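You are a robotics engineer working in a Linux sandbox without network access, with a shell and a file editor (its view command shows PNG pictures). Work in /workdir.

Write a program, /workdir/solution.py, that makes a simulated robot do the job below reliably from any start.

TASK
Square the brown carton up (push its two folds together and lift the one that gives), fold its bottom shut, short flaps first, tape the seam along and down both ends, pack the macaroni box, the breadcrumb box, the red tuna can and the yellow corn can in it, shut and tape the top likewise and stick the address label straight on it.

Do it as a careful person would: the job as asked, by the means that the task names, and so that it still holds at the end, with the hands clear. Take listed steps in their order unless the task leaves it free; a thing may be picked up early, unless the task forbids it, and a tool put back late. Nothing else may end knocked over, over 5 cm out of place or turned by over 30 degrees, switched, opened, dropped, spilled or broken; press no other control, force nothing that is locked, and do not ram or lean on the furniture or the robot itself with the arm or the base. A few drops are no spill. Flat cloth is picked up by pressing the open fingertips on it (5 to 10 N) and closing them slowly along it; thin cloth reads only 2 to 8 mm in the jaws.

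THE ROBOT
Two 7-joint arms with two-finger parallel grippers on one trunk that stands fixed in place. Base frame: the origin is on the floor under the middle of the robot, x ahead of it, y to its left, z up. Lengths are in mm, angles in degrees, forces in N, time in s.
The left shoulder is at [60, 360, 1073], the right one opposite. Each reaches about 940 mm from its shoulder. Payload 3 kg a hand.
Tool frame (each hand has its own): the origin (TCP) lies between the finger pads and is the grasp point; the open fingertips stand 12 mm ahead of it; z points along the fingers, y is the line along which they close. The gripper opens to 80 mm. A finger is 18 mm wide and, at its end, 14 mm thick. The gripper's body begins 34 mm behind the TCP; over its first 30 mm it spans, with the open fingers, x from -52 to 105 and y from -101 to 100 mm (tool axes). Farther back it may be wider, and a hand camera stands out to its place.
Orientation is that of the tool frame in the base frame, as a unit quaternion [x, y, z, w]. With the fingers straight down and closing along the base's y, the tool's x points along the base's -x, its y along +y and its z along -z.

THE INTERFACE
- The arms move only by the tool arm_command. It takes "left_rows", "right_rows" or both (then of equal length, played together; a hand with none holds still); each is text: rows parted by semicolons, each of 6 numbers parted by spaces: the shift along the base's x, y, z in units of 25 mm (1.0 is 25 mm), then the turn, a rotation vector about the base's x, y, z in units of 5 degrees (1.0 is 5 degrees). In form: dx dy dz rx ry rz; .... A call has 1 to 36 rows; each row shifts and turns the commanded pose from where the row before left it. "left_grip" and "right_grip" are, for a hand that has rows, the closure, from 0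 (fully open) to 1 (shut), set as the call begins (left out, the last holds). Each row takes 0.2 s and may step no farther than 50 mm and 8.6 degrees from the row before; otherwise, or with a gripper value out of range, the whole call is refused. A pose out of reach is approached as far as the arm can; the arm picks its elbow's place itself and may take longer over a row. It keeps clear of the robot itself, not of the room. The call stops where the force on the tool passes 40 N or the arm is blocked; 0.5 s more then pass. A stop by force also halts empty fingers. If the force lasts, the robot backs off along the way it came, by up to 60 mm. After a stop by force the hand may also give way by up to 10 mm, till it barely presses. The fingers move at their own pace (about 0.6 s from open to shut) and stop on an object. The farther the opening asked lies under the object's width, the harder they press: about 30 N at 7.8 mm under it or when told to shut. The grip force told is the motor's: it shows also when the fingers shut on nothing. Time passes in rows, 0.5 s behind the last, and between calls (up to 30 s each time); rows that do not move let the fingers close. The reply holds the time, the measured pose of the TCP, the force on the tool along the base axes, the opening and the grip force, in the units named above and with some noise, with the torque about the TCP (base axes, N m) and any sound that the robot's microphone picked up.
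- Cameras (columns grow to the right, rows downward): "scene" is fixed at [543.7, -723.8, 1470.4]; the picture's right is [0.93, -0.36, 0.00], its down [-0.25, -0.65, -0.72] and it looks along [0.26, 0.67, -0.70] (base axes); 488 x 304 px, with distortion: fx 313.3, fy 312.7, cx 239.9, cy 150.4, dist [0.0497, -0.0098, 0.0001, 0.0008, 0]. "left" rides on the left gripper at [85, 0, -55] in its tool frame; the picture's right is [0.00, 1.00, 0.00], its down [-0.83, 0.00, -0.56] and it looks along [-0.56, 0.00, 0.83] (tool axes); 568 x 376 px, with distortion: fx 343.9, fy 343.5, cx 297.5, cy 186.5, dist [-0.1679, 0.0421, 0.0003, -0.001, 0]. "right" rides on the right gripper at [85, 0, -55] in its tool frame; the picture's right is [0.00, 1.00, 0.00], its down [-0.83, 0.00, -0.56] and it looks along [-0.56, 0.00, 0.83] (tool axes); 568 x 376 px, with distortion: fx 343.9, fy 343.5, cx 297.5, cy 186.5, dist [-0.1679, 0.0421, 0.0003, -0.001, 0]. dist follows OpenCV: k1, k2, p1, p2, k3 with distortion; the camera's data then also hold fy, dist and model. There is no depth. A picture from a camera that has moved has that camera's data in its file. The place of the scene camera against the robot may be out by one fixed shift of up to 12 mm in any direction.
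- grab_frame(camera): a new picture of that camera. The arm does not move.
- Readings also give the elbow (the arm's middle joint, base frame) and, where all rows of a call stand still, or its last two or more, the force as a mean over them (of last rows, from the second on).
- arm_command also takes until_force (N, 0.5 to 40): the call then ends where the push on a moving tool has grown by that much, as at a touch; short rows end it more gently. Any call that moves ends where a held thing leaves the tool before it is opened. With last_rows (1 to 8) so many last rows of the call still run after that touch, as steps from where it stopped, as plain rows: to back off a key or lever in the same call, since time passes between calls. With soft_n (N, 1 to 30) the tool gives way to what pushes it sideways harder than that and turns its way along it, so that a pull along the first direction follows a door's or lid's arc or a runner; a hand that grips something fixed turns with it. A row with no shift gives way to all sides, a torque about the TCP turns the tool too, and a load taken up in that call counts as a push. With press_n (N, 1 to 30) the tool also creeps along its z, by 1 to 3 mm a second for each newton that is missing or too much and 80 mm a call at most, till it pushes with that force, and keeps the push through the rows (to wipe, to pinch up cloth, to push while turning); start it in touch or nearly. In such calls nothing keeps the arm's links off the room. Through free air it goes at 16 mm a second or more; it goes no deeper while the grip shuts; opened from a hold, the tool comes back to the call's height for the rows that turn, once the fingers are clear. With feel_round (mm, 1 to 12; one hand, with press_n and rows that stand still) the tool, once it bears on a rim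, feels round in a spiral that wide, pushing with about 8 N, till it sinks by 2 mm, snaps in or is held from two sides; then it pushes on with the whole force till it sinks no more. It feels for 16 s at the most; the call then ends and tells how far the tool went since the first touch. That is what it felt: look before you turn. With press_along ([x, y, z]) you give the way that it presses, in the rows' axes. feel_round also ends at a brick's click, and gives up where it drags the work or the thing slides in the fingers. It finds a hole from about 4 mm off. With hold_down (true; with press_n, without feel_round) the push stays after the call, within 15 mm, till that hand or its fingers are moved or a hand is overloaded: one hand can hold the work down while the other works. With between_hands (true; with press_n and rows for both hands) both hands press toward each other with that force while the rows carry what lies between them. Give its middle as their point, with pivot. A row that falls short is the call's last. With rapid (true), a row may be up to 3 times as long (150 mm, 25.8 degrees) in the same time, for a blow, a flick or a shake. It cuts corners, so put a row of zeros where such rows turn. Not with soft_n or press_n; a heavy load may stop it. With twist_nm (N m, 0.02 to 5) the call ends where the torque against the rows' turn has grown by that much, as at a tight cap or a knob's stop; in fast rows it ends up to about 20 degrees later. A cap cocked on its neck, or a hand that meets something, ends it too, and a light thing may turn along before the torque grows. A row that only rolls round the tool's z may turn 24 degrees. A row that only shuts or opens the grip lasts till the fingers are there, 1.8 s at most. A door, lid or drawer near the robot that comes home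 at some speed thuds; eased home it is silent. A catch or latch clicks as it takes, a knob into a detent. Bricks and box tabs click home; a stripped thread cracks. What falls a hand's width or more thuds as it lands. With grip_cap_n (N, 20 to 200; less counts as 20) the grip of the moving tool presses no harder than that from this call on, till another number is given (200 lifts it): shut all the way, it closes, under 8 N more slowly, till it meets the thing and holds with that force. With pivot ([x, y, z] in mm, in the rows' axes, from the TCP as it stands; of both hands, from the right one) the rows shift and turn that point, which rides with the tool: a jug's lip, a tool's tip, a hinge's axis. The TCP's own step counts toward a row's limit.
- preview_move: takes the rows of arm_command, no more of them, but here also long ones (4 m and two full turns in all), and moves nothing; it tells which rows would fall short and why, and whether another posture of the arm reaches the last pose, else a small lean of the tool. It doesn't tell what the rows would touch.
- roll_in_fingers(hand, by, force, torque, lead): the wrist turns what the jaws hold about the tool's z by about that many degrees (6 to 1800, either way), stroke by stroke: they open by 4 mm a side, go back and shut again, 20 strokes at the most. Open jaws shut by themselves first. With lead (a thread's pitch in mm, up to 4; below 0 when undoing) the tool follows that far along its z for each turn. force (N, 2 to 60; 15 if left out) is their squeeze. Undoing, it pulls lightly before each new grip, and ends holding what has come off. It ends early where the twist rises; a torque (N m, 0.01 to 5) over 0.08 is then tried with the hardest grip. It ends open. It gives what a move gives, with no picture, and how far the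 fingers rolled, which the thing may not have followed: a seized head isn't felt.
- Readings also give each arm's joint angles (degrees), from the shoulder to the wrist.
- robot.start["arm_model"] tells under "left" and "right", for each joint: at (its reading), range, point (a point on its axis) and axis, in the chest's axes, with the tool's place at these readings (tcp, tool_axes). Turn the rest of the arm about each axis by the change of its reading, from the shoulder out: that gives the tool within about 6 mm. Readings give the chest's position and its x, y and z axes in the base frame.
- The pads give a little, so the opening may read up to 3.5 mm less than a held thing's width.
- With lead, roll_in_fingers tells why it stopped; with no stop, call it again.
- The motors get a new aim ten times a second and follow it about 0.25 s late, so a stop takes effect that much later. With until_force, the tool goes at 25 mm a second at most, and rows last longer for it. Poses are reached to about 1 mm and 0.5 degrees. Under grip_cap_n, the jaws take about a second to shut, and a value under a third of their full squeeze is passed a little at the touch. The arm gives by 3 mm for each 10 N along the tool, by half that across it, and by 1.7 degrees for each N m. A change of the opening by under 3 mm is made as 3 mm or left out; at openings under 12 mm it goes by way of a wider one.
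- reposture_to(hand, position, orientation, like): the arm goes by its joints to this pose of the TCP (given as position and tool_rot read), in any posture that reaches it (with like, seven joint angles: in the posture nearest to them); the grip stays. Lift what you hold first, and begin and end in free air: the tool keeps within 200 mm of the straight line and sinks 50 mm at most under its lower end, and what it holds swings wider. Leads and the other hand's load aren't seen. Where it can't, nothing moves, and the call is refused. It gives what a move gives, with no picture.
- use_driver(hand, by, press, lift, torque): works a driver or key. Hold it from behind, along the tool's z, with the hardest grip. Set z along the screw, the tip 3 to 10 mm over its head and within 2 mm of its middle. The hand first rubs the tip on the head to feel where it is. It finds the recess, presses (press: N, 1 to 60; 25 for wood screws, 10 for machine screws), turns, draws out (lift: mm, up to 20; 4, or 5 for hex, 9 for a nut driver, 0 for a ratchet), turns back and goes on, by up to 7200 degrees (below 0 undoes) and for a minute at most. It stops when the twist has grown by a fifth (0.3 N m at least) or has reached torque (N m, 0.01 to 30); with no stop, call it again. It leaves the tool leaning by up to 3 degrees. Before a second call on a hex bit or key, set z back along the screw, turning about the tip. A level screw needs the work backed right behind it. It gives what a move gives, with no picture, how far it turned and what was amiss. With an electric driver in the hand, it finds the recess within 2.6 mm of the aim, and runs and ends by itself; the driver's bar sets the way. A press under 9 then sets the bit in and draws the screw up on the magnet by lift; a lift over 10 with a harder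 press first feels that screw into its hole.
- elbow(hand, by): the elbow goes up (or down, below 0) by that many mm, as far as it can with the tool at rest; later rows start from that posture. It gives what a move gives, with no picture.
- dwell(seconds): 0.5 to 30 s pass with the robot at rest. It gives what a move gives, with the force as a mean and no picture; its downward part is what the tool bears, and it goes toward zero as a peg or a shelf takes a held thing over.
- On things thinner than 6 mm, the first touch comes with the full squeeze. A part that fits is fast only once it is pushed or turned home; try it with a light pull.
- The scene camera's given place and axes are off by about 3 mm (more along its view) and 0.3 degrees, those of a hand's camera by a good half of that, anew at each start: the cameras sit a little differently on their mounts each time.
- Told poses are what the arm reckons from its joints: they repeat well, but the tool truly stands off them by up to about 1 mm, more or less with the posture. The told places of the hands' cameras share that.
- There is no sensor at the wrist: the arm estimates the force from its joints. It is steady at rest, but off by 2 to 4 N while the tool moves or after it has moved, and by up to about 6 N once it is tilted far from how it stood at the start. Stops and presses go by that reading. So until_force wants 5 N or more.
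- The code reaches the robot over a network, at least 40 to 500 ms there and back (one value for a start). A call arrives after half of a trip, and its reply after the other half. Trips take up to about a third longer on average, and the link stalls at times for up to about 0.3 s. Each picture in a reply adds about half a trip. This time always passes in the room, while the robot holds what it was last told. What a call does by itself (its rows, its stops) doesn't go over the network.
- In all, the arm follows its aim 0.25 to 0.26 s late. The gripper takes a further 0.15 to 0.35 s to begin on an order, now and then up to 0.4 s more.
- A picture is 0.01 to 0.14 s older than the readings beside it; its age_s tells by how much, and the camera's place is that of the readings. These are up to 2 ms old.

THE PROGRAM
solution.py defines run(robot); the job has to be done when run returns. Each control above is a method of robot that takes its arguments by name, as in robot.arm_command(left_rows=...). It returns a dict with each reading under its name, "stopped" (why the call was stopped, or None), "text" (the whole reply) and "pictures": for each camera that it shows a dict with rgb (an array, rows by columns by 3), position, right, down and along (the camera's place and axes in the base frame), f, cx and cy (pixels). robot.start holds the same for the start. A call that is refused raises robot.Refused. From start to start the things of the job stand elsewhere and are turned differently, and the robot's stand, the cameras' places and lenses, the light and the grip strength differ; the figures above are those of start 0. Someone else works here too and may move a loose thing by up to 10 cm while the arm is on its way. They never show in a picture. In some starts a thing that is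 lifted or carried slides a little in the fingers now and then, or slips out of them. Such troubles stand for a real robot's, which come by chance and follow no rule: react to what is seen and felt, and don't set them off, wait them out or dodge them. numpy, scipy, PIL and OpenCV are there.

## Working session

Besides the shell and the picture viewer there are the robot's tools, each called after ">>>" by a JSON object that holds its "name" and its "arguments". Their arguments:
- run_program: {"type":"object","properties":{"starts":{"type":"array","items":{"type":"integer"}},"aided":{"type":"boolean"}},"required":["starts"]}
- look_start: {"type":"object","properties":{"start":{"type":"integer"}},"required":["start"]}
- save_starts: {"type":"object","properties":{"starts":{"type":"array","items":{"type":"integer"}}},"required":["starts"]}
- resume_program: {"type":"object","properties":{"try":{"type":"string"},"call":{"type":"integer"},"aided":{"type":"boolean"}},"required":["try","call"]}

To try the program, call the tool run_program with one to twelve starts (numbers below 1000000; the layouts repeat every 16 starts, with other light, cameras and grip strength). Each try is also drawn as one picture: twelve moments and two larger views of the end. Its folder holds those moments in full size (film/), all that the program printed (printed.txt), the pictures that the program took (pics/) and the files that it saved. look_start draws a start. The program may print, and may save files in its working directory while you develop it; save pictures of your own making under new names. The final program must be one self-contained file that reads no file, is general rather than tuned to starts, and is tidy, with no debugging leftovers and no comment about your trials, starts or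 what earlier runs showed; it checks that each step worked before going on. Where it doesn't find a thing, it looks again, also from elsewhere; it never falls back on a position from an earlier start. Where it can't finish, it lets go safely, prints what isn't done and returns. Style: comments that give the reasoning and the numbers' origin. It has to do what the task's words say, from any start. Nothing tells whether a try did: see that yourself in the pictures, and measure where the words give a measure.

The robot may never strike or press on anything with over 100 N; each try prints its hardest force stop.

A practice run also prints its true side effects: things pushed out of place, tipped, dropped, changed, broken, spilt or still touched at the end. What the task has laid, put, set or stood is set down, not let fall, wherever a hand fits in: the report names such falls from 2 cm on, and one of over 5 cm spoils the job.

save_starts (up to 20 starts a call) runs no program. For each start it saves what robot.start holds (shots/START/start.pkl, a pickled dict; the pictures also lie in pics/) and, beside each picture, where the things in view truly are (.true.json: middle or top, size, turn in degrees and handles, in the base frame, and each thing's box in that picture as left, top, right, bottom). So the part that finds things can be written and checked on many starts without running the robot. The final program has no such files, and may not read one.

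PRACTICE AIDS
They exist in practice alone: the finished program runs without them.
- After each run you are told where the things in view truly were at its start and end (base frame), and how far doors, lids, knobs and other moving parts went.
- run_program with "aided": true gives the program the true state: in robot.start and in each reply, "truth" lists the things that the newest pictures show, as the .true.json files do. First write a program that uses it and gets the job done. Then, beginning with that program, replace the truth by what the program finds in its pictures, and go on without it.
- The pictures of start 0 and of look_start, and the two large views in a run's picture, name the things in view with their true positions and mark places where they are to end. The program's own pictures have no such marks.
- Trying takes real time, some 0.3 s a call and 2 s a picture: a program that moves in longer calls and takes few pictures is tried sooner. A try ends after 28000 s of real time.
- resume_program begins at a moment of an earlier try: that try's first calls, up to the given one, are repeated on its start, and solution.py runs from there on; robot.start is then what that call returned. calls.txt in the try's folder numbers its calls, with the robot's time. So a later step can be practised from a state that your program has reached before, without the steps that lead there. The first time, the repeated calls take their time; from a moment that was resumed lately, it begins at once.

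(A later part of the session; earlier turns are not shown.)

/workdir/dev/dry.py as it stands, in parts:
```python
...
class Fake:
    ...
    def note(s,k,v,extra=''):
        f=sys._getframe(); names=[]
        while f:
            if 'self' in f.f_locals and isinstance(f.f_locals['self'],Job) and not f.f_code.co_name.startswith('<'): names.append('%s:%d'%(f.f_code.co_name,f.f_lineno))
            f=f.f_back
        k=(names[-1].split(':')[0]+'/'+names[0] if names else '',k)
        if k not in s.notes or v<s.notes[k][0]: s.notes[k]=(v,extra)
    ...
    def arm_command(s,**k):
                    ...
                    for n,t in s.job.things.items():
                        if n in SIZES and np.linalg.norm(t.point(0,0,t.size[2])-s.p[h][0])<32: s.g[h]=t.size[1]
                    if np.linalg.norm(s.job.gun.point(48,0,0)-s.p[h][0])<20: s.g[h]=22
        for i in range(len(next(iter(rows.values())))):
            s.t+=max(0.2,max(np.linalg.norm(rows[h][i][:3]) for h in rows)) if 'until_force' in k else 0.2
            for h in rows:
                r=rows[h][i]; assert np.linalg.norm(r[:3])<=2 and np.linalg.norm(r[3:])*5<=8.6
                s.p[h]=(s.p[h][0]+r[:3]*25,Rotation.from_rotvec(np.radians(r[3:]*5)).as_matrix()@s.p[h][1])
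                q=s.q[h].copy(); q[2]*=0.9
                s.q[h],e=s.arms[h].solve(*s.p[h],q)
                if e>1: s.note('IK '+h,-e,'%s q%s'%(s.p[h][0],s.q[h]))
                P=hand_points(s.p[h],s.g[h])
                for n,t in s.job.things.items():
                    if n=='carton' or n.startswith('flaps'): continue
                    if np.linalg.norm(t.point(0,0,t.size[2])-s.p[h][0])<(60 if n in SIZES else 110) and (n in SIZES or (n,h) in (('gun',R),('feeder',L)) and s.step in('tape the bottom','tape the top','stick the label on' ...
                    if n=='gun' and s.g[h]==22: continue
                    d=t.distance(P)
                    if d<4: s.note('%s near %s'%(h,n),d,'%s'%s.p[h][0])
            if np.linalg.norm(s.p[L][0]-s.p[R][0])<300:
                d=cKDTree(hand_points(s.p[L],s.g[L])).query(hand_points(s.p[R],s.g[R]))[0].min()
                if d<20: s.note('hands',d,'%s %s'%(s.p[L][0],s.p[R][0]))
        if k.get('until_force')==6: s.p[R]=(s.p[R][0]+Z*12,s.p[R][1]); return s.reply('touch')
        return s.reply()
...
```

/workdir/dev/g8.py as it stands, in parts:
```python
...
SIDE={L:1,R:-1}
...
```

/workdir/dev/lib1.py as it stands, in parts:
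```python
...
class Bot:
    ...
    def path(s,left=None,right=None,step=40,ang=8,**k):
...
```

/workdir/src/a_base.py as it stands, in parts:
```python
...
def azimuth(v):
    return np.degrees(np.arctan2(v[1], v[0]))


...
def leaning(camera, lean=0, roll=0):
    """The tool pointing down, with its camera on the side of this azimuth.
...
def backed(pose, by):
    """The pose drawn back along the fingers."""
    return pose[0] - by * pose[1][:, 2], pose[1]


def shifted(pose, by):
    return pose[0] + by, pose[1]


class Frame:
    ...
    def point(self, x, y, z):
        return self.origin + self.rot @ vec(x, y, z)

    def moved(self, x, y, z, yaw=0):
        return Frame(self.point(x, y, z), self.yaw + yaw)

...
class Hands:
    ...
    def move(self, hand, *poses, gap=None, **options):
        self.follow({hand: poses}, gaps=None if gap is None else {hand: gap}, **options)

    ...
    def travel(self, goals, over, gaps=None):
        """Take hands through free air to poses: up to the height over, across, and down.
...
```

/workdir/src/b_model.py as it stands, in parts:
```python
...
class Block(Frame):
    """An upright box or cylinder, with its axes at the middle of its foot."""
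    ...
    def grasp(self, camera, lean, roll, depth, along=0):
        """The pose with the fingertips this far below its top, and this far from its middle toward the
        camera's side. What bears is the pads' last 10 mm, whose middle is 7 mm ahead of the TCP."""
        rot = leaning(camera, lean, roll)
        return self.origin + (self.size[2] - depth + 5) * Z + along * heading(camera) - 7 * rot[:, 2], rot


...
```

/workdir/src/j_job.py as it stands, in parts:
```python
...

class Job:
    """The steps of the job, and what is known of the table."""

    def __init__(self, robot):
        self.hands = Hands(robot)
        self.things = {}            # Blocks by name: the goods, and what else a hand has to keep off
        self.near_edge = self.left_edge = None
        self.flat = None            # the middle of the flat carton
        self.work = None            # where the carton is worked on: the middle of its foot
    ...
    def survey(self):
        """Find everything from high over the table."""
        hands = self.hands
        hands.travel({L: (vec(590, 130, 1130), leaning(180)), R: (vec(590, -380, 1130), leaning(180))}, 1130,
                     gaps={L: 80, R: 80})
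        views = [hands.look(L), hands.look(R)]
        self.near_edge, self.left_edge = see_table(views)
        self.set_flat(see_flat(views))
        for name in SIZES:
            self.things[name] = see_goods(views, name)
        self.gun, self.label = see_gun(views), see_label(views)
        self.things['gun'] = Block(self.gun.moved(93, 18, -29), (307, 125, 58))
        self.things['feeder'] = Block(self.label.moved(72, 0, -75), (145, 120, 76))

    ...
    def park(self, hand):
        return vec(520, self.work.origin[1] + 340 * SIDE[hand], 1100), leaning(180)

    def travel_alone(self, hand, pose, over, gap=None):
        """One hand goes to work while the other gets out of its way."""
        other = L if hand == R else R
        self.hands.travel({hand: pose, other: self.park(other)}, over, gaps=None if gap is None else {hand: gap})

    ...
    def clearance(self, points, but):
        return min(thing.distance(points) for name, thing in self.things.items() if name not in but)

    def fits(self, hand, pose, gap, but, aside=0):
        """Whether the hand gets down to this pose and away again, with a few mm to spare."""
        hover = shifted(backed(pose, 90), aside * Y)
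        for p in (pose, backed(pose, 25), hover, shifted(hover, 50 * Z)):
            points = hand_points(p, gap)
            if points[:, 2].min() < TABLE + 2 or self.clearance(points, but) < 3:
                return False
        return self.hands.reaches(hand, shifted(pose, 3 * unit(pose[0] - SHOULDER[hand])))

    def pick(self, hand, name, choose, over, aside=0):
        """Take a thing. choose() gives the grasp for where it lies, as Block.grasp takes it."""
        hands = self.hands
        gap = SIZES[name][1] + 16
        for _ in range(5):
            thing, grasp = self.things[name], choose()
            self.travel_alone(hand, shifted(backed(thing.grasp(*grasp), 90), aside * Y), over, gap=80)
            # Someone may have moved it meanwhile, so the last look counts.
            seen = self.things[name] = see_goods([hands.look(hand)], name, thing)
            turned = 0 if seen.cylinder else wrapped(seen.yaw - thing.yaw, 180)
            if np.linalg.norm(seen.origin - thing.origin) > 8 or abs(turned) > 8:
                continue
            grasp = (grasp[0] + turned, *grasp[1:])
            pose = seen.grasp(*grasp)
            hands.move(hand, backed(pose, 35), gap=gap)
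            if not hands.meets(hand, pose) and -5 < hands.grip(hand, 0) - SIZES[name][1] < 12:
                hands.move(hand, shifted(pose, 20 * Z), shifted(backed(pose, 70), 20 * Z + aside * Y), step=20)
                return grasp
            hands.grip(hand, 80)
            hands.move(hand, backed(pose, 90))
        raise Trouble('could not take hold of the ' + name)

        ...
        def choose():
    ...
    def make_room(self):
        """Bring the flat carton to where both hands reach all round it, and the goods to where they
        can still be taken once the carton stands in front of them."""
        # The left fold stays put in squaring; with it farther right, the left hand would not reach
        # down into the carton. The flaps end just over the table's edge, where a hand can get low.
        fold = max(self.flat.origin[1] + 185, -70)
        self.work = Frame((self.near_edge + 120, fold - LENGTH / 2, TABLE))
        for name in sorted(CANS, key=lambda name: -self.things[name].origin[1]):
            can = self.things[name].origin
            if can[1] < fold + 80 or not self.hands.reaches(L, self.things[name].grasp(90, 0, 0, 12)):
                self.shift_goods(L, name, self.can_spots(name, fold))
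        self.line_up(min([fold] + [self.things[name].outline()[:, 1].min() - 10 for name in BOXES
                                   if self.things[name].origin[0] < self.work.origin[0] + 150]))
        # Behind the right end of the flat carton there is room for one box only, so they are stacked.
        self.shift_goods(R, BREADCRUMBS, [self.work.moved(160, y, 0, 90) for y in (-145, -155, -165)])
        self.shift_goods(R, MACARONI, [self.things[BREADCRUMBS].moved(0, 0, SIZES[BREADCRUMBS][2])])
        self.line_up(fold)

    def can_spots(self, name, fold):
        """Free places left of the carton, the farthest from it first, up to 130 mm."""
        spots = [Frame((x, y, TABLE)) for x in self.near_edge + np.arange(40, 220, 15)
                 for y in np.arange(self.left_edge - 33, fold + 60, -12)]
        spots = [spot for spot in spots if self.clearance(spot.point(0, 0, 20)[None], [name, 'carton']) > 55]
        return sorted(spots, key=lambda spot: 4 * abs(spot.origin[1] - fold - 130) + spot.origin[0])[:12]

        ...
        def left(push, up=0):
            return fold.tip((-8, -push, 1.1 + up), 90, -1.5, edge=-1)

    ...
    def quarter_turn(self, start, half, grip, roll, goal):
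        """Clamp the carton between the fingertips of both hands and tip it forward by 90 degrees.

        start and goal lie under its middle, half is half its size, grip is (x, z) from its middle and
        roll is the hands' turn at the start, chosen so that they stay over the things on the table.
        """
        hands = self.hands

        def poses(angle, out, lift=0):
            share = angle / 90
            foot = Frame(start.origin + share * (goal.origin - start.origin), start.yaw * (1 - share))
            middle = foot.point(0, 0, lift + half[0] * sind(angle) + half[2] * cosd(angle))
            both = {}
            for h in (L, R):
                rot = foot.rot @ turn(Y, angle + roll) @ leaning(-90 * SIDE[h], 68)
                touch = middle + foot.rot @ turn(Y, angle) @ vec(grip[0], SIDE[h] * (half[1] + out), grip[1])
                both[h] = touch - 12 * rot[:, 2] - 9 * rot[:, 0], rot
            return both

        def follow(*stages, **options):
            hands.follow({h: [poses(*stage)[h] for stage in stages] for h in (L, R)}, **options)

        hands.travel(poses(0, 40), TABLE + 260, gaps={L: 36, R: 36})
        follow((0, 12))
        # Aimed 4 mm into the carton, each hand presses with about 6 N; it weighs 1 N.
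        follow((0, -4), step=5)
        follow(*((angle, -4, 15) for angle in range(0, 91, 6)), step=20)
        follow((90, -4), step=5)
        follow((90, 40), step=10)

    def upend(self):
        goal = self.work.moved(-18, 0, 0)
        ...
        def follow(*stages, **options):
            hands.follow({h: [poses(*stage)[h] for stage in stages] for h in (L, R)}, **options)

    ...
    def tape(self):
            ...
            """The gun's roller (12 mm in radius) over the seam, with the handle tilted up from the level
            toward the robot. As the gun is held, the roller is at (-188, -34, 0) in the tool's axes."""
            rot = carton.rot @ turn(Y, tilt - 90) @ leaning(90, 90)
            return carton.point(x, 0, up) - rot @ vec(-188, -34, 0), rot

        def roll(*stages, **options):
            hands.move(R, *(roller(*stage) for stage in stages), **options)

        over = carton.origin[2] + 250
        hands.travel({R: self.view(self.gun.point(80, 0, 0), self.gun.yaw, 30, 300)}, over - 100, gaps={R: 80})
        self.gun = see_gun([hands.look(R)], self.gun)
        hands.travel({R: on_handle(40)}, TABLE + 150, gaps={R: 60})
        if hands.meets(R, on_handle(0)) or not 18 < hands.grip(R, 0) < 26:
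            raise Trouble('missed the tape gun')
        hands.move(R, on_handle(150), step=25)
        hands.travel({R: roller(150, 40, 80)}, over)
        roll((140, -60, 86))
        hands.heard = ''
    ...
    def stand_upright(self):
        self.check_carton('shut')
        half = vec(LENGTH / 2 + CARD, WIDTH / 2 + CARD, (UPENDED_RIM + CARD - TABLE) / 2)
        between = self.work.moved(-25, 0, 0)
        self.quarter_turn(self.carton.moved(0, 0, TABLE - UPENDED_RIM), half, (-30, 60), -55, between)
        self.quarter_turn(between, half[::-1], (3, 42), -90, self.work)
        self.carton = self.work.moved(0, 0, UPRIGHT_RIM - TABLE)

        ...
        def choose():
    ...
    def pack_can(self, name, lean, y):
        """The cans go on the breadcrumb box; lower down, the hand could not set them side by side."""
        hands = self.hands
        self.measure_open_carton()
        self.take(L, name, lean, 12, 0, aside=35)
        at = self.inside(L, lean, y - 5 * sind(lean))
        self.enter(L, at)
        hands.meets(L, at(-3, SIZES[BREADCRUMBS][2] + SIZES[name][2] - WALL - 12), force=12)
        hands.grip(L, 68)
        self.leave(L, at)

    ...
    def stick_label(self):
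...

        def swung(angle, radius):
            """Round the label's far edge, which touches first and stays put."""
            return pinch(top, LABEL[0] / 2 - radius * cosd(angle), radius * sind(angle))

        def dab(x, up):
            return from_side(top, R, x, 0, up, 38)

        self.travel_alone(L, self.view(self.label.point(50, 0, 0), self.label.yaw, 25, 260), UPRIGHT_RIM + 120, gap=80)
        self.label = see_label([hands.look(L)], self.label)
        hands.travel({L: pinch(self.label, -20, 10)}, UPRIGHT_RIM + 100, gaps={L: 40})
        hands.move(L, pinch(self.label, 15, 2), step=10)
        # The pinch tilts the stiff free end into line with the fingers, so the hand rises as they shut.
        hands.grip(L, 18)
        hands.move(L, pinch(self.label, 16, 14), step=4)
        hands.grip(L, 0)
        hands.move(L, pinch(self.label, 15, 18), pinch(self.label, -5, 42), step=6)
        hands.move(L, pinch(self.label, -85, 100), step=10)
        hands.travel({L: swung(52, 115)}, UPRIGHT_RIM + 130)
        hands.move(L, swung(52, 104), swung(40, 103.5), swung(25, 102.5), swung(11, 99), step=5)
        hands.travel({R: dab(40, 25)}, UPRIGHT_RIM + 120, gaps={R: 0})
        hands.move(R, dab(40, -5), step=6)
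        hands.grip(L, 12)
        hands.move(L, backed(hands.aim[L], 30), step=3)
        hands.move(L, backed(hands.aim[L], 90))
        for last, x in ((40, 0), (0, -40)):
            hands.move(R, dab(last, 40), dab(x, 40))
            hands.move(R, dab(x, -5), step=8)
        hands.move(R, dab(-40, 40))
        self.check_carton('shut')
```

View /tmp/m.png

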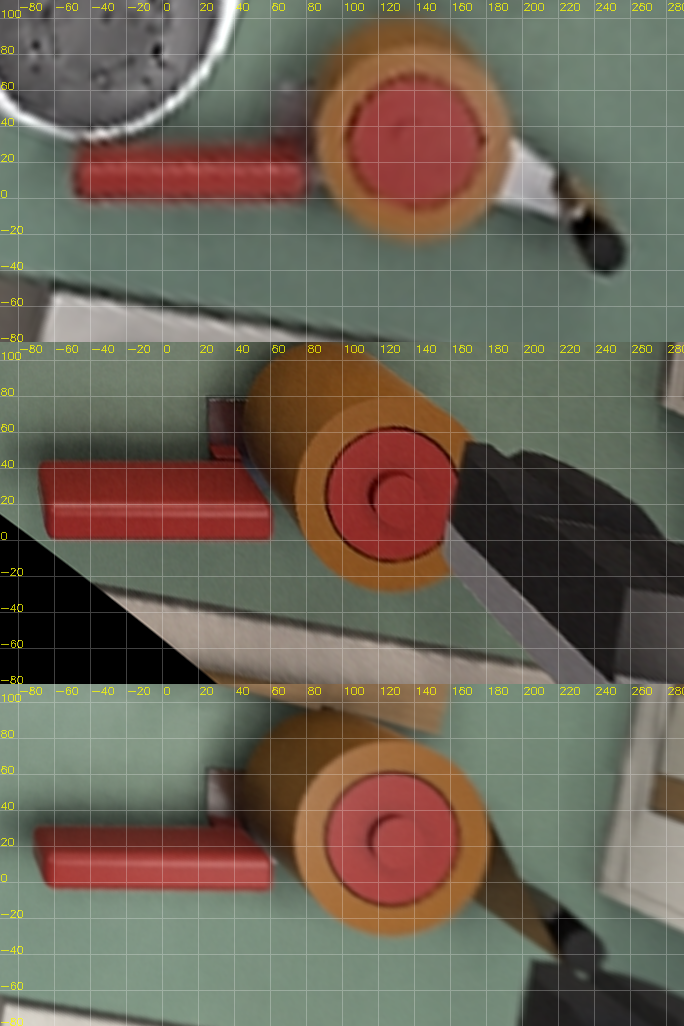

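```bash
cd /workdir && cat > dev/rep.py <<'E'
def rep(path,*pairs):
    s=open(path).read()
    for a,b in zip(pairs[::2],pairs[1::2]):
        assert s.count(a)==1,(s.count(a),a)
        s=s.replace(a,b)
    open(path,'w').write(s)
E
python3 - <<'E'
import sys; sys.path.insert(0,'/workdir/dev')
from rep import rep
rep('/workdir/src/j_job.py',
"        self.things['gun'] = Block(self.gun.moved(93, 18, -29), (307, 125, 58))\n",
"        self.things['gun'] = Block(self.gun.moved(93, -15, -29), (310, 60, 58))\n        self.things['tape roll'] = Block(self.gun.moved(131, 26, -29), (110, 110, 58), cylinder=True)\n",
"            thing, grasp = self.things[name], choose()\n","            grasp = choose()\n            thing = self.things[name]\n",
"""        hover = shifted(backed(pose, 90), aside * Y)
        for p in (pose, backed(pose, 25), hover, shifted(hover, 50 * Z)):
""","""        for p in (pose, away(pose, 30, aside), away(pose, 90, aside), shifted(away(pose, 90, aside), 50 * Z)):
""",
"shifted(backed(thing.grasp(*grasp), 90), aside * Y)","away(thing.grasp(*grasp), 90, aside)",
"hands.move(hand, backed(pose, 35), gap=gap)","hands.move(hand, away(pose, 35, aside), gap=gap)",
"hands.move(hand, shifted(pose, 20 * Z), shifted(backed(pose, 70), 20 * Z + aside * Y), step=20)","hands.move(hand, shifted(pose, 8 * Z), shifted(away(pose, 80, aside), 8 * Z), step=20)",
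"            hands.move(hand, backed(pose, 90))\n","            hands.move(hand, away(pose, 90, aside))\n",
"aside=35)","aside=0.5)",
"class Job:",'''def away(pose, by, aside):
    """On the way back from a grasp: along the fingers, and a share of that to the left."""
    return shifted(backed(pose, by), aside * by * Y)


class Job:''',
"leaning(-90 * SIDE[h], 68)","leaning(-90 * SIDE[h], 65)",
"        follow((90, 40), step=10)\n","        follow((90, 40), step=10)\n        hands.travel({h: (hands.aim[h][0], leaning(-90 * SIDE[h], 65)) for h in (L, R)}, TABLE + 120)\n",
"(3, 42), -90","(-3, 42), -90",
"self.label.yaw, 25, 260)","self.label.yaw, 38, 260)",
"        over = carton.origin[2] + 250\n","        over = carton.origin[2] + 150\n",
"over - 100, gaps","over, gaps",
"hands.travel({R: dab(40, 25)}","hands.travel({R: dab(42, 25)}",
"hands.move(R, dab(40, -5), step=6)","hands.move(R, dab(42, -5), step=6)",
"        hands.move(L, backed(hands.aim[L], 90))\n        for last, x in ((40, 0), (0, -40)):","        hands.move(L, backed(hands.aim[L], 90))\n        hands.travel({L: self.park(L)}, UPRIGHT_RIM + 120)\n        for last, x in ((42, 0), (0, -40)):",
"""            can = self.things[name].origin
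            if can[1] < fold + 80 or not""","""            if self.in_the_way(self.things[name], fold, 80) or not""",
"""        spots = [spot for spot in spots if self.clearance(spot.point(0, 0, 20)[None], [name, 'carton']) > 55]
""","""        spots = [spot for spot in spots if not self.in_the_way(spot, fold, 60)
                 and self.clearance(spot.point(0, 0, 20)[None], [name, 'carton']) > 55]
""",
"    def can_spots(",'''    def in_the_way(self, can, fold, room):
        """Whether a can stands close to the left fold, or under the camera of the hand that pushes there."""
        x, y = can.origin[:2] - (self.work.origin[0] - 8, fold)
        return y < room or (y < 155 and abs(x) < 52)

    def can_spots(''')
rep('/workdir/dev/dry.py',"q=s.q[h].copy(); q[2]*=0.9","q=s.q[h].copy(); q[2]+=0.15*(10-q[2]); q[0]+=0.1*(-SIDE[h]*azimuth(s.p[h][0]-SHOULDER[h])-q[0])",
"if n=='gun' and s.g[h]==22: continue","if n in('gun','tape roll') and s.g[h]==22: continue",
"if d<20: s.note('hands'","if d<20 and s.step not in ('shut the bottom','shut the top','stick the label on') or d<3: s.note('hands'")
E
time python3 dev/dry.py | cut -c1-330
```

```text
  FAILED pack the corn can found no way to take the corn can
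layout 0 t508 205 36 work [ 668. -132.] pull brea >[ 844. -326.]; pick brea [-114.    0.    0.   16.]; pick maca [358.  35.   0.  19.]; pick maca [90. 33.  0. 12. 15.]; pick brea [90. 33.  0. 11. 22.]; pick tuna [270  28   0  12   0]
     square_up/square_up:603 right near tape roll 3 [ 668. -408.  775.]
     square_up/square_up:605 right near tape roll 3 [ 668. -408.  771.]
layout 1 t796 314 50 work [ 668. -180.] pick tuna [90.  0.  0. 18.]; pick corn [180.   0.   0.  20.]; pull brea >[ 844. -411.]; pick brea [-99.   0.   0.  16.]; pick maca [12. 24.  0. 19.]; pick maca [90. 33.  0. 12. 15.]; pick brea [90. 33.  0. 11. 22.]; pick tuna [270  28   0  12   0]; pick corn [195   0   0  12   0]
     shut_top/look_at_carton:416 IK left -4 [ 668. -143. 1024.] q[ 61.  79. -98.  35.  90. 103. 115.]
layout 2 t742 285 46 work [ 668. -138.] pick brea [330.  35.   5.  16.]; pick maca [183.   0.   0.  19.]; pick maca [90. 33.  0. 12. 15.]; pick brea [90. 33.  0. 11. 22.]; pick tuna [270  28   0  12   0]; pick corn [180   0   0  12   0]
layout 3 t778 306 52 work [668. -25.] pull brea >[ 865. -211.]; pull brea >[ 830. -246.]; pick brea [-89.   0.   0.  16.]; pull maca >[847.  -9.]; pick maca [79. 35. -5. 19.]; pick maca [90. 33.  0. 12. 15.]; pick brea [90. 33.  0. 11. 22.]; pick tuna [285  28   0  12   0]; pick corn [270   0   0  12   0]
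     make_room/pull_nearer:529 right near tape roll -5 [ 832. -239.  796.]
     square_up/square_up:603 right near tape roll 3 [ 668. -301.  775.]
     square_up/square_up:605 right near tape roll 3 [ 668. -301.  771.]
     pack_tuna/pick:461 left near feeder 3 [688. 279. 787.]
layout 4 t791 307 48 work [ 668. -180.] pick tuna [ 0. 24.  0. 18.]; pick corn [90.  0.  0. 20.]; pick brea [355.  24.  -5.  16.]; pick maca [38. 35. -5. 19.]; pick maca [90. 33.  0. 12. 15.]; pick brea [90. 33.  0. 11. 22.]; pick tuna [330  28   0  12   0]; pick corn [90  0 -4 12  0]
     make_room/set_down:471 right near macaroni box 4 [ 829. -332.  779.]
     make_room/set_down:472 right near macaroni box 4 [ 829. -332.  779.]
     shut_top/look_at_carton:416 IK left -4 [ 668. -143. 1024.] q[ 61.  79. -98.  35.  90. 103. 115.]
     stick_label/travel_alone:430 IK left -9 [770. -55. 981.] q[31. 65. -2. 30. -0. 80. 31.]
     stick_label/stick_label:939 IK left -9 [770. -55. 981.] q[31. 65. -2. 30. -0. 80. 31.]
  FAILED pack the tuna can found no way to take the tuna can
layout 5 t504 207 36 work [ 668. -180.] pick corn [90.  0.  0. 20.]; pull brea >[ 874. -292.]; pick brea [-68.  12.   5.  16.]; pull maca >[ 863. -142.]; pick maca [51. 24.  0. 19.]; pick maca [90. 33.  0. 12. 15.]; pick brea [90. 33.  0. 11. 22.]
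     make_room/set_down:470 right near breadcrumb box 4 [ 829. -326.  805.]
     make_room/set_down:473 right near breadcrumb box 1 [ 831. -331.  803.]
     make_room/pull_nearer:529 right near macaroni box -3 [ 867. -138.  802.]
layout 6 t773 296 48 work [ 668. -128.] pick brea [ 9. 24.  5. 16.]; pull maca >[ 861. -165.]; pick maca [75. 24.  0. 19.]; pick maca [90. 33.  0. 12. 15.]; pick brea [90. 33.  0. 11. 22.]; pick tuna [330  28   0  12   0]; pick corn [270   0   0  12   0]
     make_room/set_down:471 right near breadcrumb box 2 [ 829. -276.  779.]
     make_room/set_down:472 right near breadcrumb box 1 [ 829. -276.  779.]
     make_room/set_down:473 right near breadcrumb box 3 [ 830. -285.  801.]
layout 7 t795 313 50 work [ 668. -180.] pick corn [90.  0.  0. 20.]; pick tuna [90.  0.  0. 18.]; pick brea [ 1. 24. -5. 16.]; pull maca >[ 861. -189.]; pick maca [-70.  12.   5.  19.]; pick maca [90. 33.  0. 12. 15.]; pick brea [90. 33.  0. 11. 22.]; pick tuna [300  28   0  12   0]; pick corn [240   0   0  12   0]
     upend/quarter_turn:652 left near feeder 4 [690. -56. 887.]
     upend/quarter_turn:653 left near feeder 0 [690. -21. 887.]
     upend/quarter_turn:654 left near feeder 3 [690. -12. 887.]
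     stand_upright/quarter_turn:653 left near feeder 1 [701. -47. 891.]
     stand_upright/quarter_turn:654 left near feeder 1 [701. -47. 891.]
     pack_tuna/pick:461 left near feeder 4 [721.  28. 787.]
     shut_top/look_at_carton:416 IK left -4 [ 668. -143. 1024.] q[ 61.  79. -97.  35.  90. 103. 115.]
layout 8 t810 322 52 work [668. -48.] pick tuna [90.  0.  0. 18.]; pick corn [-30.  35.   0.  20.]; pick brea [ 9. 24.  5. 16.]; pull maca >[ 865. -101.]; pull maca >[860. -82.]; pick maca [354.  24.   0.  19.]; pick maca [90. 33.  0. 12. 15.]; pick brea [90. 33.  0. 11. 22.]; pick tuna [270  28   0  12   0]; pick corn [240   0 
     make_room/pick:461 left near feeder 3 [649. 137. 782.]
     make_room/pick:462 left near feeder 3 [649. 137. 790.]
     square_up/square_up:603 right near tape roll 4 [ 668. -324.  775.]
     square_up/square_up:605 right near tape roll 4 [ 668. -324.  771.]
     upend/quarter_turn:653 left near feeder -13 [690. 111. 887.]
     upend/quarter_turn:654 left near feeder -13 [690. 120. 887.]
     stand_upright/quarter_turn:653 left near feeder -3 [710.  85. 840.]
     stand_upright/quarter_turn:654 left near feeder -3 [710.  85. 840.]
     pack_tuna/pick:461 left near feeder 3 [588. 211. 803.]
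layout 9 t795 313 50 work [ 668. -180.] pick corn [90.  0.  0. 20.]; pick tuna [60.  0.  0. 18.]; pick brea [-27.  12.   5.  16.]; pull maca >[ 852. -188.]; pick maca [-85.   0.   5.  19.]; pick maca [90. 33.  0. 12. 15.]; pick brea [90. 33.  0. 11. 22.]; pick tuna [270  28   0  12   0]; pick corn [270   0   0  12   0]
     make_room/set_down:472 left near corn can -1 [588.  59. 784.]
     make_room/set_down:473 left near corn can 3 [588.  59. 807.]
     make_room/set_down:470 right near breadcrumb box 4 [ 829. -326.  805.]
     make_room/set_down:471 right near breadcrumb box -4 [ 829. -326.  780.]
     make_room/set_down:472 right near breadcrumb box -9 [ 829. -326.  780.]
     make_room/set_down:473 right near breadcrumb box 1 [ 831. -331.  803.]
     square_up/square_up:603 right near tape roll 4 [ 668. -456.  775.]
     square_up/square_up:605 right near tape roll 4 [ 668. -456.  771.]
     shut_top/look_at_carton:416 IK left -4 [ 668. -143. 1024.] q[ 61.  79. -98.  35.  90. 103. 115.]
     stick_label/travel_alone:430 IK left -9 [828.  67. 981.] q[22. 65. -3. 30.  0. 80. 32.]
     stick_label/stick_label:939 IK left -9 [828.  67. 981.] q[22. 65. -3. 30.  0. 80. 32.]
layout 10 t793 314 50 work [ 668. -175.] pick tuna [60.  0.  0. 18.]; pick corn [90.  0.  0. 20.]; pick brea [ 2. 24.  5. 16.]; pull maca >[ 855. -117.]; pick maca [-87.   0.  10.  19.]; pick maca [90. 33.  0. 12. 15.]; pick brea [90. 33.  0. 11. 22.]; pick tuna [270  28   0  12   0]; pick corn [225   0   0  12   0]
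     make_room/pick:461 right near macaroni box 4 [ 913. -216.  779.]
     square_up/square_up:603 right near tape roll 3 [ 668. -451.  775.]
     square_up/square_up:605 right near tape roll 3 [ 668. -451.  771.]
layout 11 t761 293 48 work [ 668. -125.] pick brea [325.  35.   5.  16.]; pull maca >[ 871. -144.]; pick maca [342.  24.   0.  19.]; pick maca [90. 33.  0. 12. 15.]; pick brea [90. 33.  0. 11. 22.]; pick tuna [270  28   0  12   0]; pick corn [270   0   0  12   0]
     square_up/square_up:603 right near tape roll 3 [ 668. -401.  775.]
     square_up/square_up:605 right near tape roll 3 [ 668. -401.  771.]
layout 12 t818 323 52 work [ 668. -180.] pick corn [90.  0.  0. 20.]; pick tuna [90.  0.  0. 18.]; pull brea >[ 862. -381.]; pick brea [51. 12.  0. 16.]; pull maca >[ 866. -209.]; pick maca [75. 24.  0. 19.]; pick maca [90. 33.  0. 12. 15.]; pick brea [90. 33.  0. 11. 22.]; pick tuna [300  28   0  12   0]; pick corn [240   0   0
     make_room/set_down:471 right near breadcrumb box -0 [ 828. -326.  780.]
     make_room/set_down:472 right near breadcrumb box -0 [ 828. -326.  780.]
     shut_top/look_at_carton:416 IK left -3 [ 668. -143. 1024.] q[ 61.  79. -97.  35.  90. 103. 115.]
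     stick_label/travel_alone:430 IK left -10 [797.  -8. 981.] q[28. 65. -2. 30. -0. 80. 29.]
     stick_label/stick_label:939 IK left -10 [797.  -8. 981.] q[28. 65. -2. 30. -0. 80. 29.]
layout 13 t789 313 50 work [ 668. -180.] pick tuna [90.  0.  0. 18.]; pick corn [90.  0.  0. 20.]; pick brea [75. 35. -5. 16.]; pull maca >[847. -99.]; pick maca [84. 35.  0. 19.]; pick maca [90. 33.  0. 12. 15.]; pick brea [90. 33.  0. 11. 22.]; pick tuna [270  28   0  12   0]; pick corn [270   0   0  12   0]
     make_room/set_down:471 left near tuna can -7 [588.  58. 782.]
     make_room/set_down:472 left near tuna can -14 [588.  58. 782.]
     make_room/set_down:473 IK right -4 [ 833. -301.  836.] q[ 22.  80. -33.  30.  -1.  84. -79.]
     make_room/travel_alone:430 IK right -2 [ 833. -301.  868.] q[ 22.  78. -34.  30.  -1.  86. -81.]
     square_up/square_up:603 right near tape roll 1 [ 668. -456.  775.]
     square_up/square_up:605 right near tape roll -3 [ 668. -456.  771.]
     square_up/square_up:608 right near tape roll 2 [ 668. -435.  776.]
     shut_top/look_at_carton:416 IK left -3 [ 668. -143. 1024.] q[ 61.  79. -98.  35.  90. 103. 115.]
layout 14 t777 304 49 work [ 668. -180.] pick corn [90.  0.  0. 20.]; pick brea [296.  24.   5.  16.]; pull maca >[ 837. -211.]; pick maca [89.  0.  0. 19.]; pick maca [90. 33.  0. 12. 15.]; pick brea [90. 33.  0. 11. 22.]; pick tuna [270  28   0  12   0]; pick corn [195   0   0  12   0]
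     make_room/set_down:471 right near breadcrumb box 0 [ 829. -328.  779.]
     make_room/set_down:472 right near breadcrumb box -1 [ 829. -328.  779.]
     make_room/set_down:473 right near breadcrumb box 2 [ 830. -337.  801.]
     shut_top/look_at_carton:416 IK left -4 [ 668. -143. 1024.] q[ 61.  79. -98.  35.  90. 103. 115.]
layout 15 t793 311 51 work [ 668. -180.] pick tuna [30. 12.  0. 18.]; pull brea >[ 840. -251.]; pick brea [-78.   0.   0.  16.]; pull maca >[ 839. -132.]; pick maca [94. 35.  0. 19.]; pick maca [90. 33.  0. 12. 15.]; pick brea [90. 33.  0. 11. 22.]; pick tuna [270  28   0  12   0]; pick corn [210   0   0  12   0]
     make_room/pull_nearer:529 right near feeder -0 [ 889. -101.  802.]
     shut_top/look_at_carton:416 IK left -4 [ 668. -143. 1024.] q[ 61.  79. -98.  35.  90. 103. 115.]
real	1m35.288s
user	1m33.444s
sys	0m0.098s
```

```bash
cd /workdir && ls -la . src dev && cat src/a_base.py
```

```text
.:
total 44
drwxr-xr-x  8 agent agent  4096 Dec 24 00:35 .
drwxr-xr-x 22 root  root   4096 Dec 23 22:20 ..
drwxr-xr-x  2 agent agent  4096 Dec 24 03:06 dev
drwxr-xr-x  2 agent agent  4096 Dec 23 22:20 pics
drwxr-xr-x 30 agent agent  4096 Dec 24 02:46 runs
drwxr-xr-x 18 agent agent  4096 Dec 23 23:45 shots
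-rw-r--r--  1 agent agent 12124 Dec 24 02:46 solution.py
drwxr-xr-x  2 agent agent  4096 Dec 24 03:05 src
drwxr-xr-x  3 agent agent  4096 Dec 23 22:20 start0

dev:
total 172
drwxr-xr-x 2 agent agent 4096 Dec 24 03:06 .
drwxr-xr-x 8 agent agent 4096 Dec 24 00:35 ..
-rwxr-xr-x 1 agent agent  747 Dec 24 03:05 b
-rw-r--r-- 1 agent agent 1881 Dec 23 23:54 cam.py
-rw-r--r-- 1 agent agent 5753 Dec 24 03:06 dry.py
-rw-r--r-- 1 agent agent  993 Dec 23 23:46 e1.py
-rw-r--r-- 1 agent agent  626 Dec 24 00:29 e10.py
-rw-r--r-- 1 agent agent  810 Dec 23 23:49 e2.py
-rw-r--r-- 1 agent agent 1374 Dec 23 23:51 e3.py
-rw-r--r-- 1 agent agent 1045 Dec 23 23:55 e4.py
-rw-r--r-- 1 agent agent  817 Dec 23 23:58 e5.py
-rw-r--r-- 1 agent agent  582 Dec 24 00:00 e6.py
-rw-r--r-- 1 agent agent 1314 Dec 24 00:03 e7.py
-rw-r--r-- 1 agent agent 1470 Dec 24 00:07 e8.py
-rw-r--r-- 1 agent agent 1448 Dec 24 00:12 e9.py
-rw-r--r-- 1 agent agent 1519 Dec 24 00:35 f1.py
-rw-r--r-- 1 agent agent 2089 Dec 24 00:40 f2.py
-rw-r--r-- 1 agent agent 1670 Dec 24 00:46 f3.py
-rw-r--r-- 1 agent agent 1023 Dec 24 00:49 f4.py
-rw-r--r-- 1 agent agent 1507 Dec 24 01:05 f5.py
-rw-r--r-- 1 agent agent 1450 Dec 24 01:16 f6.py
-rw-r--r-- 1 agent agent 1330 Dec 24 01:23 f7.py
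-rw-r--r-- 1 agent agent 2721 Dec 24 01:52 f8.py
-rw-r--r-- 1 agent agent 2159 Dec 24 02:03 g1.py
-rw-r--r-- 1 agent agent 2114 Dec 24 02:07 g2.py
-rw-r--r-- 1 agent agent 1954 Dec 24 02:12 g3.py
-rw-r--r-- 1 agent agent 1464 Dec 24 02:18 g4.py
-rw-r--r-- 1 agent agent 1119 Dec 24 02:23 g5.py
-rw-r--r-- 1 agent agent 3284 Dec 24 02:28 g6.py
-rw-r--r-- 1 agent agent 1048 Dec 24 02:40 g7.py
-rw-r--r-- 1 agent agent 1279 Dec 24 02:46 g8.py
-rw-r--r-- 1 agent agent 2281 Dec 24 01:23 hooks.py
-rw-r--r-- 1 agent agent 1565 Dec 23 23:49 kin.py
-rwxr-xr-x 1 agent agent   60 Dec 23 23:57 last
-rw-r--r-- 1 agent agent 1604 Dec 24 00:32 lay.py
-rw-r--r-- 1 agent agent 2351 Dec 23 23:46 lib0.py
-rw-r--r-- 1 agent agent 4464 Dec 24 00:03 lib1.py
-rwxr-xr-x 1 agent agent  871 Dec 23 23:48 mont.py
-rw-r--r-- 1 agent agent  187 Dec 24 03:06 rep.py
-rw-r--r-- 1 agent agent 2083 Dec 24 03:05 stubs.py
-rw-r--r-- 1 agent agent  885 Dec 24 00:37 tab.py

src:
total 56
drwxr-xr-x 2 agent agent  4096 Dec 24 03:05 .
drwxr-xr-x 8 agent agent  4096 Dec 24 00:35 ..
-rw-r--r-- 1 agent agent 10790 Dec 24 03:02 a_base.py
-rw-r--r-- 1 agent agent  3327 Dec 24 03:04 b_model.py
-rw-r--r-- 1 agent agent 32340 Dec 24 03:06 j_job.py
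import numpy as np
import cv2
from scipy.spatial.transform import Rotation

X, Y, Z = np.eye(3)
L, R = 'left', 'right'
SIDE = {L: 1, R: -1}
SHOULDER = {h: np.array([60, 360 * SIDE[h], 1073.0]) for h in (L, R)}


def vec(*a):
    return np.array(a, float)


def unit(v):
    v = np.asarray(v, float)
    return v / np.linalg.norm(v)


def sind(a):
    return np.sin(np.radians(a))


def cosd(a):
    return np.cos(np.radians(a))


def heading(a):
    """The level unit vector at a degrees from the base's x."""
    return vec(cosd(a), sind(a), 0)


def azimuth(v):
    return np.degrees(np.arctan2(v[1], v[0]))


def wrapped(a, period=360):
    return (a + period / 2) % period - period / 2


def turn(axis, degrees):
    return Rotation.from_rotvec(unit(axis) * np.radians(degrees)).as_matrix()


def turn_between(a, b):
    """The rotation vector, in degrees, that takes orientation a to b."""
    return np.degrees(Rotation.from_matrix(b @ a.T).as_rotvec())


def leaning(camera, lean=0, roll=0):
    """The tool pointing down, with its camera on the side of this azimuth.

    lean swings the fingers toward the camera's side, which raises the camera; roll then turns the tool
    about that level direction, which raises one finger over the other.
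    """
    x = heading(camera)
    y = np.cross(-Z, x)
    return turn(x, roll) @ turn(y, lean) @ np.column_stack([x, y, -Z])


def backed(pose, by):
    """The pose drawn back along the fingers."""
    return pose[0] - by * pose[1][:, 2], pose[1]


def shifted(pose, by):
    return pose[0] + by, pose[1]


class Frame:
    """Upright axes at some place."""

    def __init__(self, origin, yaw=0.0):
        self.origin, self.yaw, self.rot = np.array(origin, float), yaw, turn(Z, yaw)

    def point(self, x, y, z):
        return self.origin + self.rot @ vec(x, y, z)

    def moved(self, x, y, z, yaw=0):
        return Frame(self.point(x, y, z), self.yaw + yaw)

    def tip(self, point, camera, lean=0, roll=0, edge=0):
        """The pose with the fingertips at this point: their middle, or their edge toward (1) or away
        from (-1) the camera. They stand 12 mm ahead of the TCP and are 18 mm wide."""
        rot = leaning(self.yaw + camera, lean, roll)
        return self.point(*point) - 12 * rot[:, 2] - 9 * edge * rot[:, 0], rot


class Trouble(Exception):
    """A step could not be done."""


class Stopped(Trouble):
    """The robot ended a move early."""


class Arm:
    """Kinematics of one arm, from the model that the robot gives."""

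    def __init__(self, start, hand):
        model = start['arm_model'][hand]
        chest = np.array(start['chest position'])
        self.at = np.array(model['at'], float)
        self.low, self.high = (np.array(model['range'], float) + [4, -4]).T
        self.low[3] = max(self.low[3], 30)      # short of the stretched elbow
        self.points = np.array(model['point']) + chest
        self.axes = np.array([unit(a) for a in model['axis']])
        self.tcp = np.array(model['tcp']) + chest
        self.rot = Rotation.from_matrix(np.array(model['tool_axes']).T).as_matrix()

    def forward(self, q):
        steps = Rotation.from_rotvec(self.axes * np.radians(q - self.at)[:, None]).as_matrix()
        rot, shift, points, axes = np.eye(3), np.zeros(3), [], []
        for point, axis, step in zip(self.points, self.axes, steps):
            points.append(rot @ point + shift)
            axes.append(rot @ axis)
            shift = shift + rot @ (point - step @ point)
            rot = rot @ step
        return rot @ self.tcp + shift, rot @ self.rot, np.array(points), np.array(axes)

    def solve(self, p, rot, q):
        """Joint angles for a pose, searched from q, and how far (mm) they miss it."""
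        q = np.clip(np.array(q, float), self.low, self.high)
        for _ in range(40):
            here, here_rot, points, axes = self.forward(q)
            error = np.r_[(p - here) / 300, np.radians(turn_between(here_rot, rot))]
            if np.linalg.norm(error) < 1e-3:
                break
            jacobian = np.vstack([np.cross(axes, here - points).T / 300, axes.T])
            free = np.ones(7)
            for _ in range(3):
                j = jacobian * free
                dq = np.degrees(j.T @ np.linalg.solve(j @ j.T + 1e-3 * np.eye(6), error))
                held = ((q <= self.low) & (dq < 0)) | ((q >= self.high) & (dq > 0))
                if not held.any():
                    break
                free[held] = 0
            q = np.clip(q + dq * min(1, 20 / max(1e-9, abs(dq).max())), self.low, self.high)
        return q, 300 * np.linalg.norm(error)


class Hands:
    """The robot, commanded by absolute poses instead of rows."""

    def __init__(self, robot):
        self.robot = robot
        self.last = robot.start
        self.arms = {h: Arm(robot.start, h) for h in (L, R)}
        self.aim = {h: self.pose(h) for h in (L, R)}
        self.heard = ''

    def call(self, name, **arguments):
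        reply = getattr(self.robot, name)(**arguments)
        if 'left_position' in reply:
            self.last = reply
        self.heard += ' '.join(line for line in reply['text'].split('\n') if line.startswith('heard'))
        return reply

    def pose(self, hand):
        rot = Rotation.from_quat(self.last[hand + '_tool_rot']).as_matrix()
        return np.array(self.last[hand + '_position'], float), rot

    def force(self, hand):
        return np.array(self.last[hand + '_contact_force'], float)

    def gap(self, hand):
        return self.last[hand + '_finger_gap']

    def joints(self, hand):
        return np.array(self.last[hand + '_joint angles'], float)

    def follow(self, ways, step=45, swing=8, gaps=None, **options):
        """Play lists of poses, {hand: [(position, orientation), ...]}, together.

        step (mm) and swing (degrees) are the most per row of 0.2 s.
        """
        rows, ends = {h: [] for h in ways}, {h: [] for h in ways}
        at = {h: self.aim[h] for h in ways}
        for i in range(max(len(way) for way in ways.values())):
            legs = {}
            for h, way in ways.items():
                p, rot = way[min(i, len(way) - 1)]
                legs[h] = (p - at[h][0], turn_between(at[h][1], rot))
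            n = max(max(np.linalg.norm(d) / step, np.linalg.norm(r) / swing) for d, r in legs.values())
            n = max(1, int(np.ceil(n - 1e-6)))
            for h, (d, r) in legs.items():
                for _ in range(n):
                    rows[h].append(' '.join('%.4f' % v for v in np.r_[d / n / 25, r / n / 5]))
                    at[h] = (at[h][0] + d / n, Rotation.from_rotvec(np.radians(r / n)).as_matrix() @ at[h][1])
                    ends[h].append(at[h])
        for h, gap in (gaps or {}).items():
            options[h + '_grip'] = 1 - gap / 80
        count = len(next(iter(rows.values())))
        for first in range(0, count, 36):
            reply = self.call('arm_command', **{h + '_rows': '; '.join(rows[h][first:first + 36]) for h in ways},
                              **options)
            for h in ways:
                self.aim[h] = ends[h][min(first + 36, count) - 1]
            # 40 N, the most that the arm pushes with, bend it by less than this.
            short = any(np.linalg.norm(self.pose(h)[0] - self.aim[h][0]) > 25 or
                        np.linalg.norm(turn_between(self.pose(h)[1], self.aim[h][1])) > 10 for h in ways)
            if reply['stopped'] or short:
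                self.settle(ways)
                raise Stopped(reply['stopped'] or 'a pose was out of reach')

    def settle(self, hands):
        """Count the next rows from where the hands are, so that small errors don't add up."""
        for h in hands:
            self.aim[h] = self.pose(h)

    def move(self, hand, *poses, gap=None, **options):
        self.follow({hand: poses}, gaps=None if gap is None else {hand: gap}, **options)

    def shift(self, hand, by, **options):
        self.move(hand, shifted(self.aim[hand], by), **options)

    def meets(self, hand, *poses, force=10, **options):
        """Move slowly, and tell whether the hand met something on the way and stopped there."""
        try:
            self.move(hand, *poses, until_force=force, **options)
        except Stopped:
            return True
        return False

    def grip(self, hand, gap, **options):
        self.shift(hand, np.zeros(3), gap=gap, **options)
        return self.gap(hand)

    def wait(self, seconds):
        self.call('dwell', seconds=seconds)

    def look(self, camera):
        return self.call('grab_frame', camera=camera)['pictures'][camera]

    def travel(self, goals, over, gaps=None):
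        """Take hands through free air to poses: up to the height over, across, and down.

        The last joint can't go all round, so the tool's turn about the vertical is counted out in full
        instead of being taken the shortest way.
        """
        spans = {}
        for h, (p, rot) in goals.items():
            here, here_rot = self.aim[h]
            spans[h] = (self.unwound(h, here, here_rot, 180 + SIDE[h] * self.joints(h)[6]),
                        self.unwound(h, p, rot, 180 - SIDE[h] * 45))
        count = 1 + int(max(np.linalg.norm(b - a) for a, b in spans.values()) / 8)
        ways = {}
        for h, (a, b) in spans.items():
            first, last = (vec(p[0], p[1], max(p[2], over)) for p in (self.aim[h][0], goals[h][0]))
            ways[h] = []
            for t in np.linspace(0, 1, count + 1):
                *swing, camera = a + t * (b - a)
                rot = Rotation.from_rotvec(np.radians([*swing, 0])).as_matrix() @ leaning(camera)
                ways[h].append((first + t * (last - first), rot))
            ways[h].append(goals[h])
        self.follow(ways, step=48, swing=8.4, gaps=gaps)
        self.settle(goals)

    def unwound(self, hand, p, rot, near):
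        """The fingers' swing from straight down (about x and y) and the camera's azimuth, the latter
        within half a turn of near, which is counted from the direction in which the arm reaches."""
        axis = np.cross(-Z, rot[:, 2])
        sine = np.linalg.norm(axis)
        swing = axis / max(sine, 1e-9) * np.arctan2(sine, -rot[2, 2])
        camera = azimuth(Rotation.from_rotvec(-swing).apply(rot[:, 0]))
        near += azimuth(p - SHOULDER[hand])
        return vec(*np.degrees(swing[:2]), near + wrapped(camera - near))

    def reaches(self, hand, pose):
        """Whether the arm gets to this pose, with the elbow up as it works."""
        p, rot = pose
        reach = azimuth(p - SHOULDER[hand])
        last = SIDE[hand] * (self.unwound(hand, p, rot, 180 - SIDE[hand] * 45)[2] - reach - 180)
        return self.arms[hand].solve(p, rot, vec(-SIDE[hand] * reach, 50, 0, 80, 0, 50, last))[1] < 1
```

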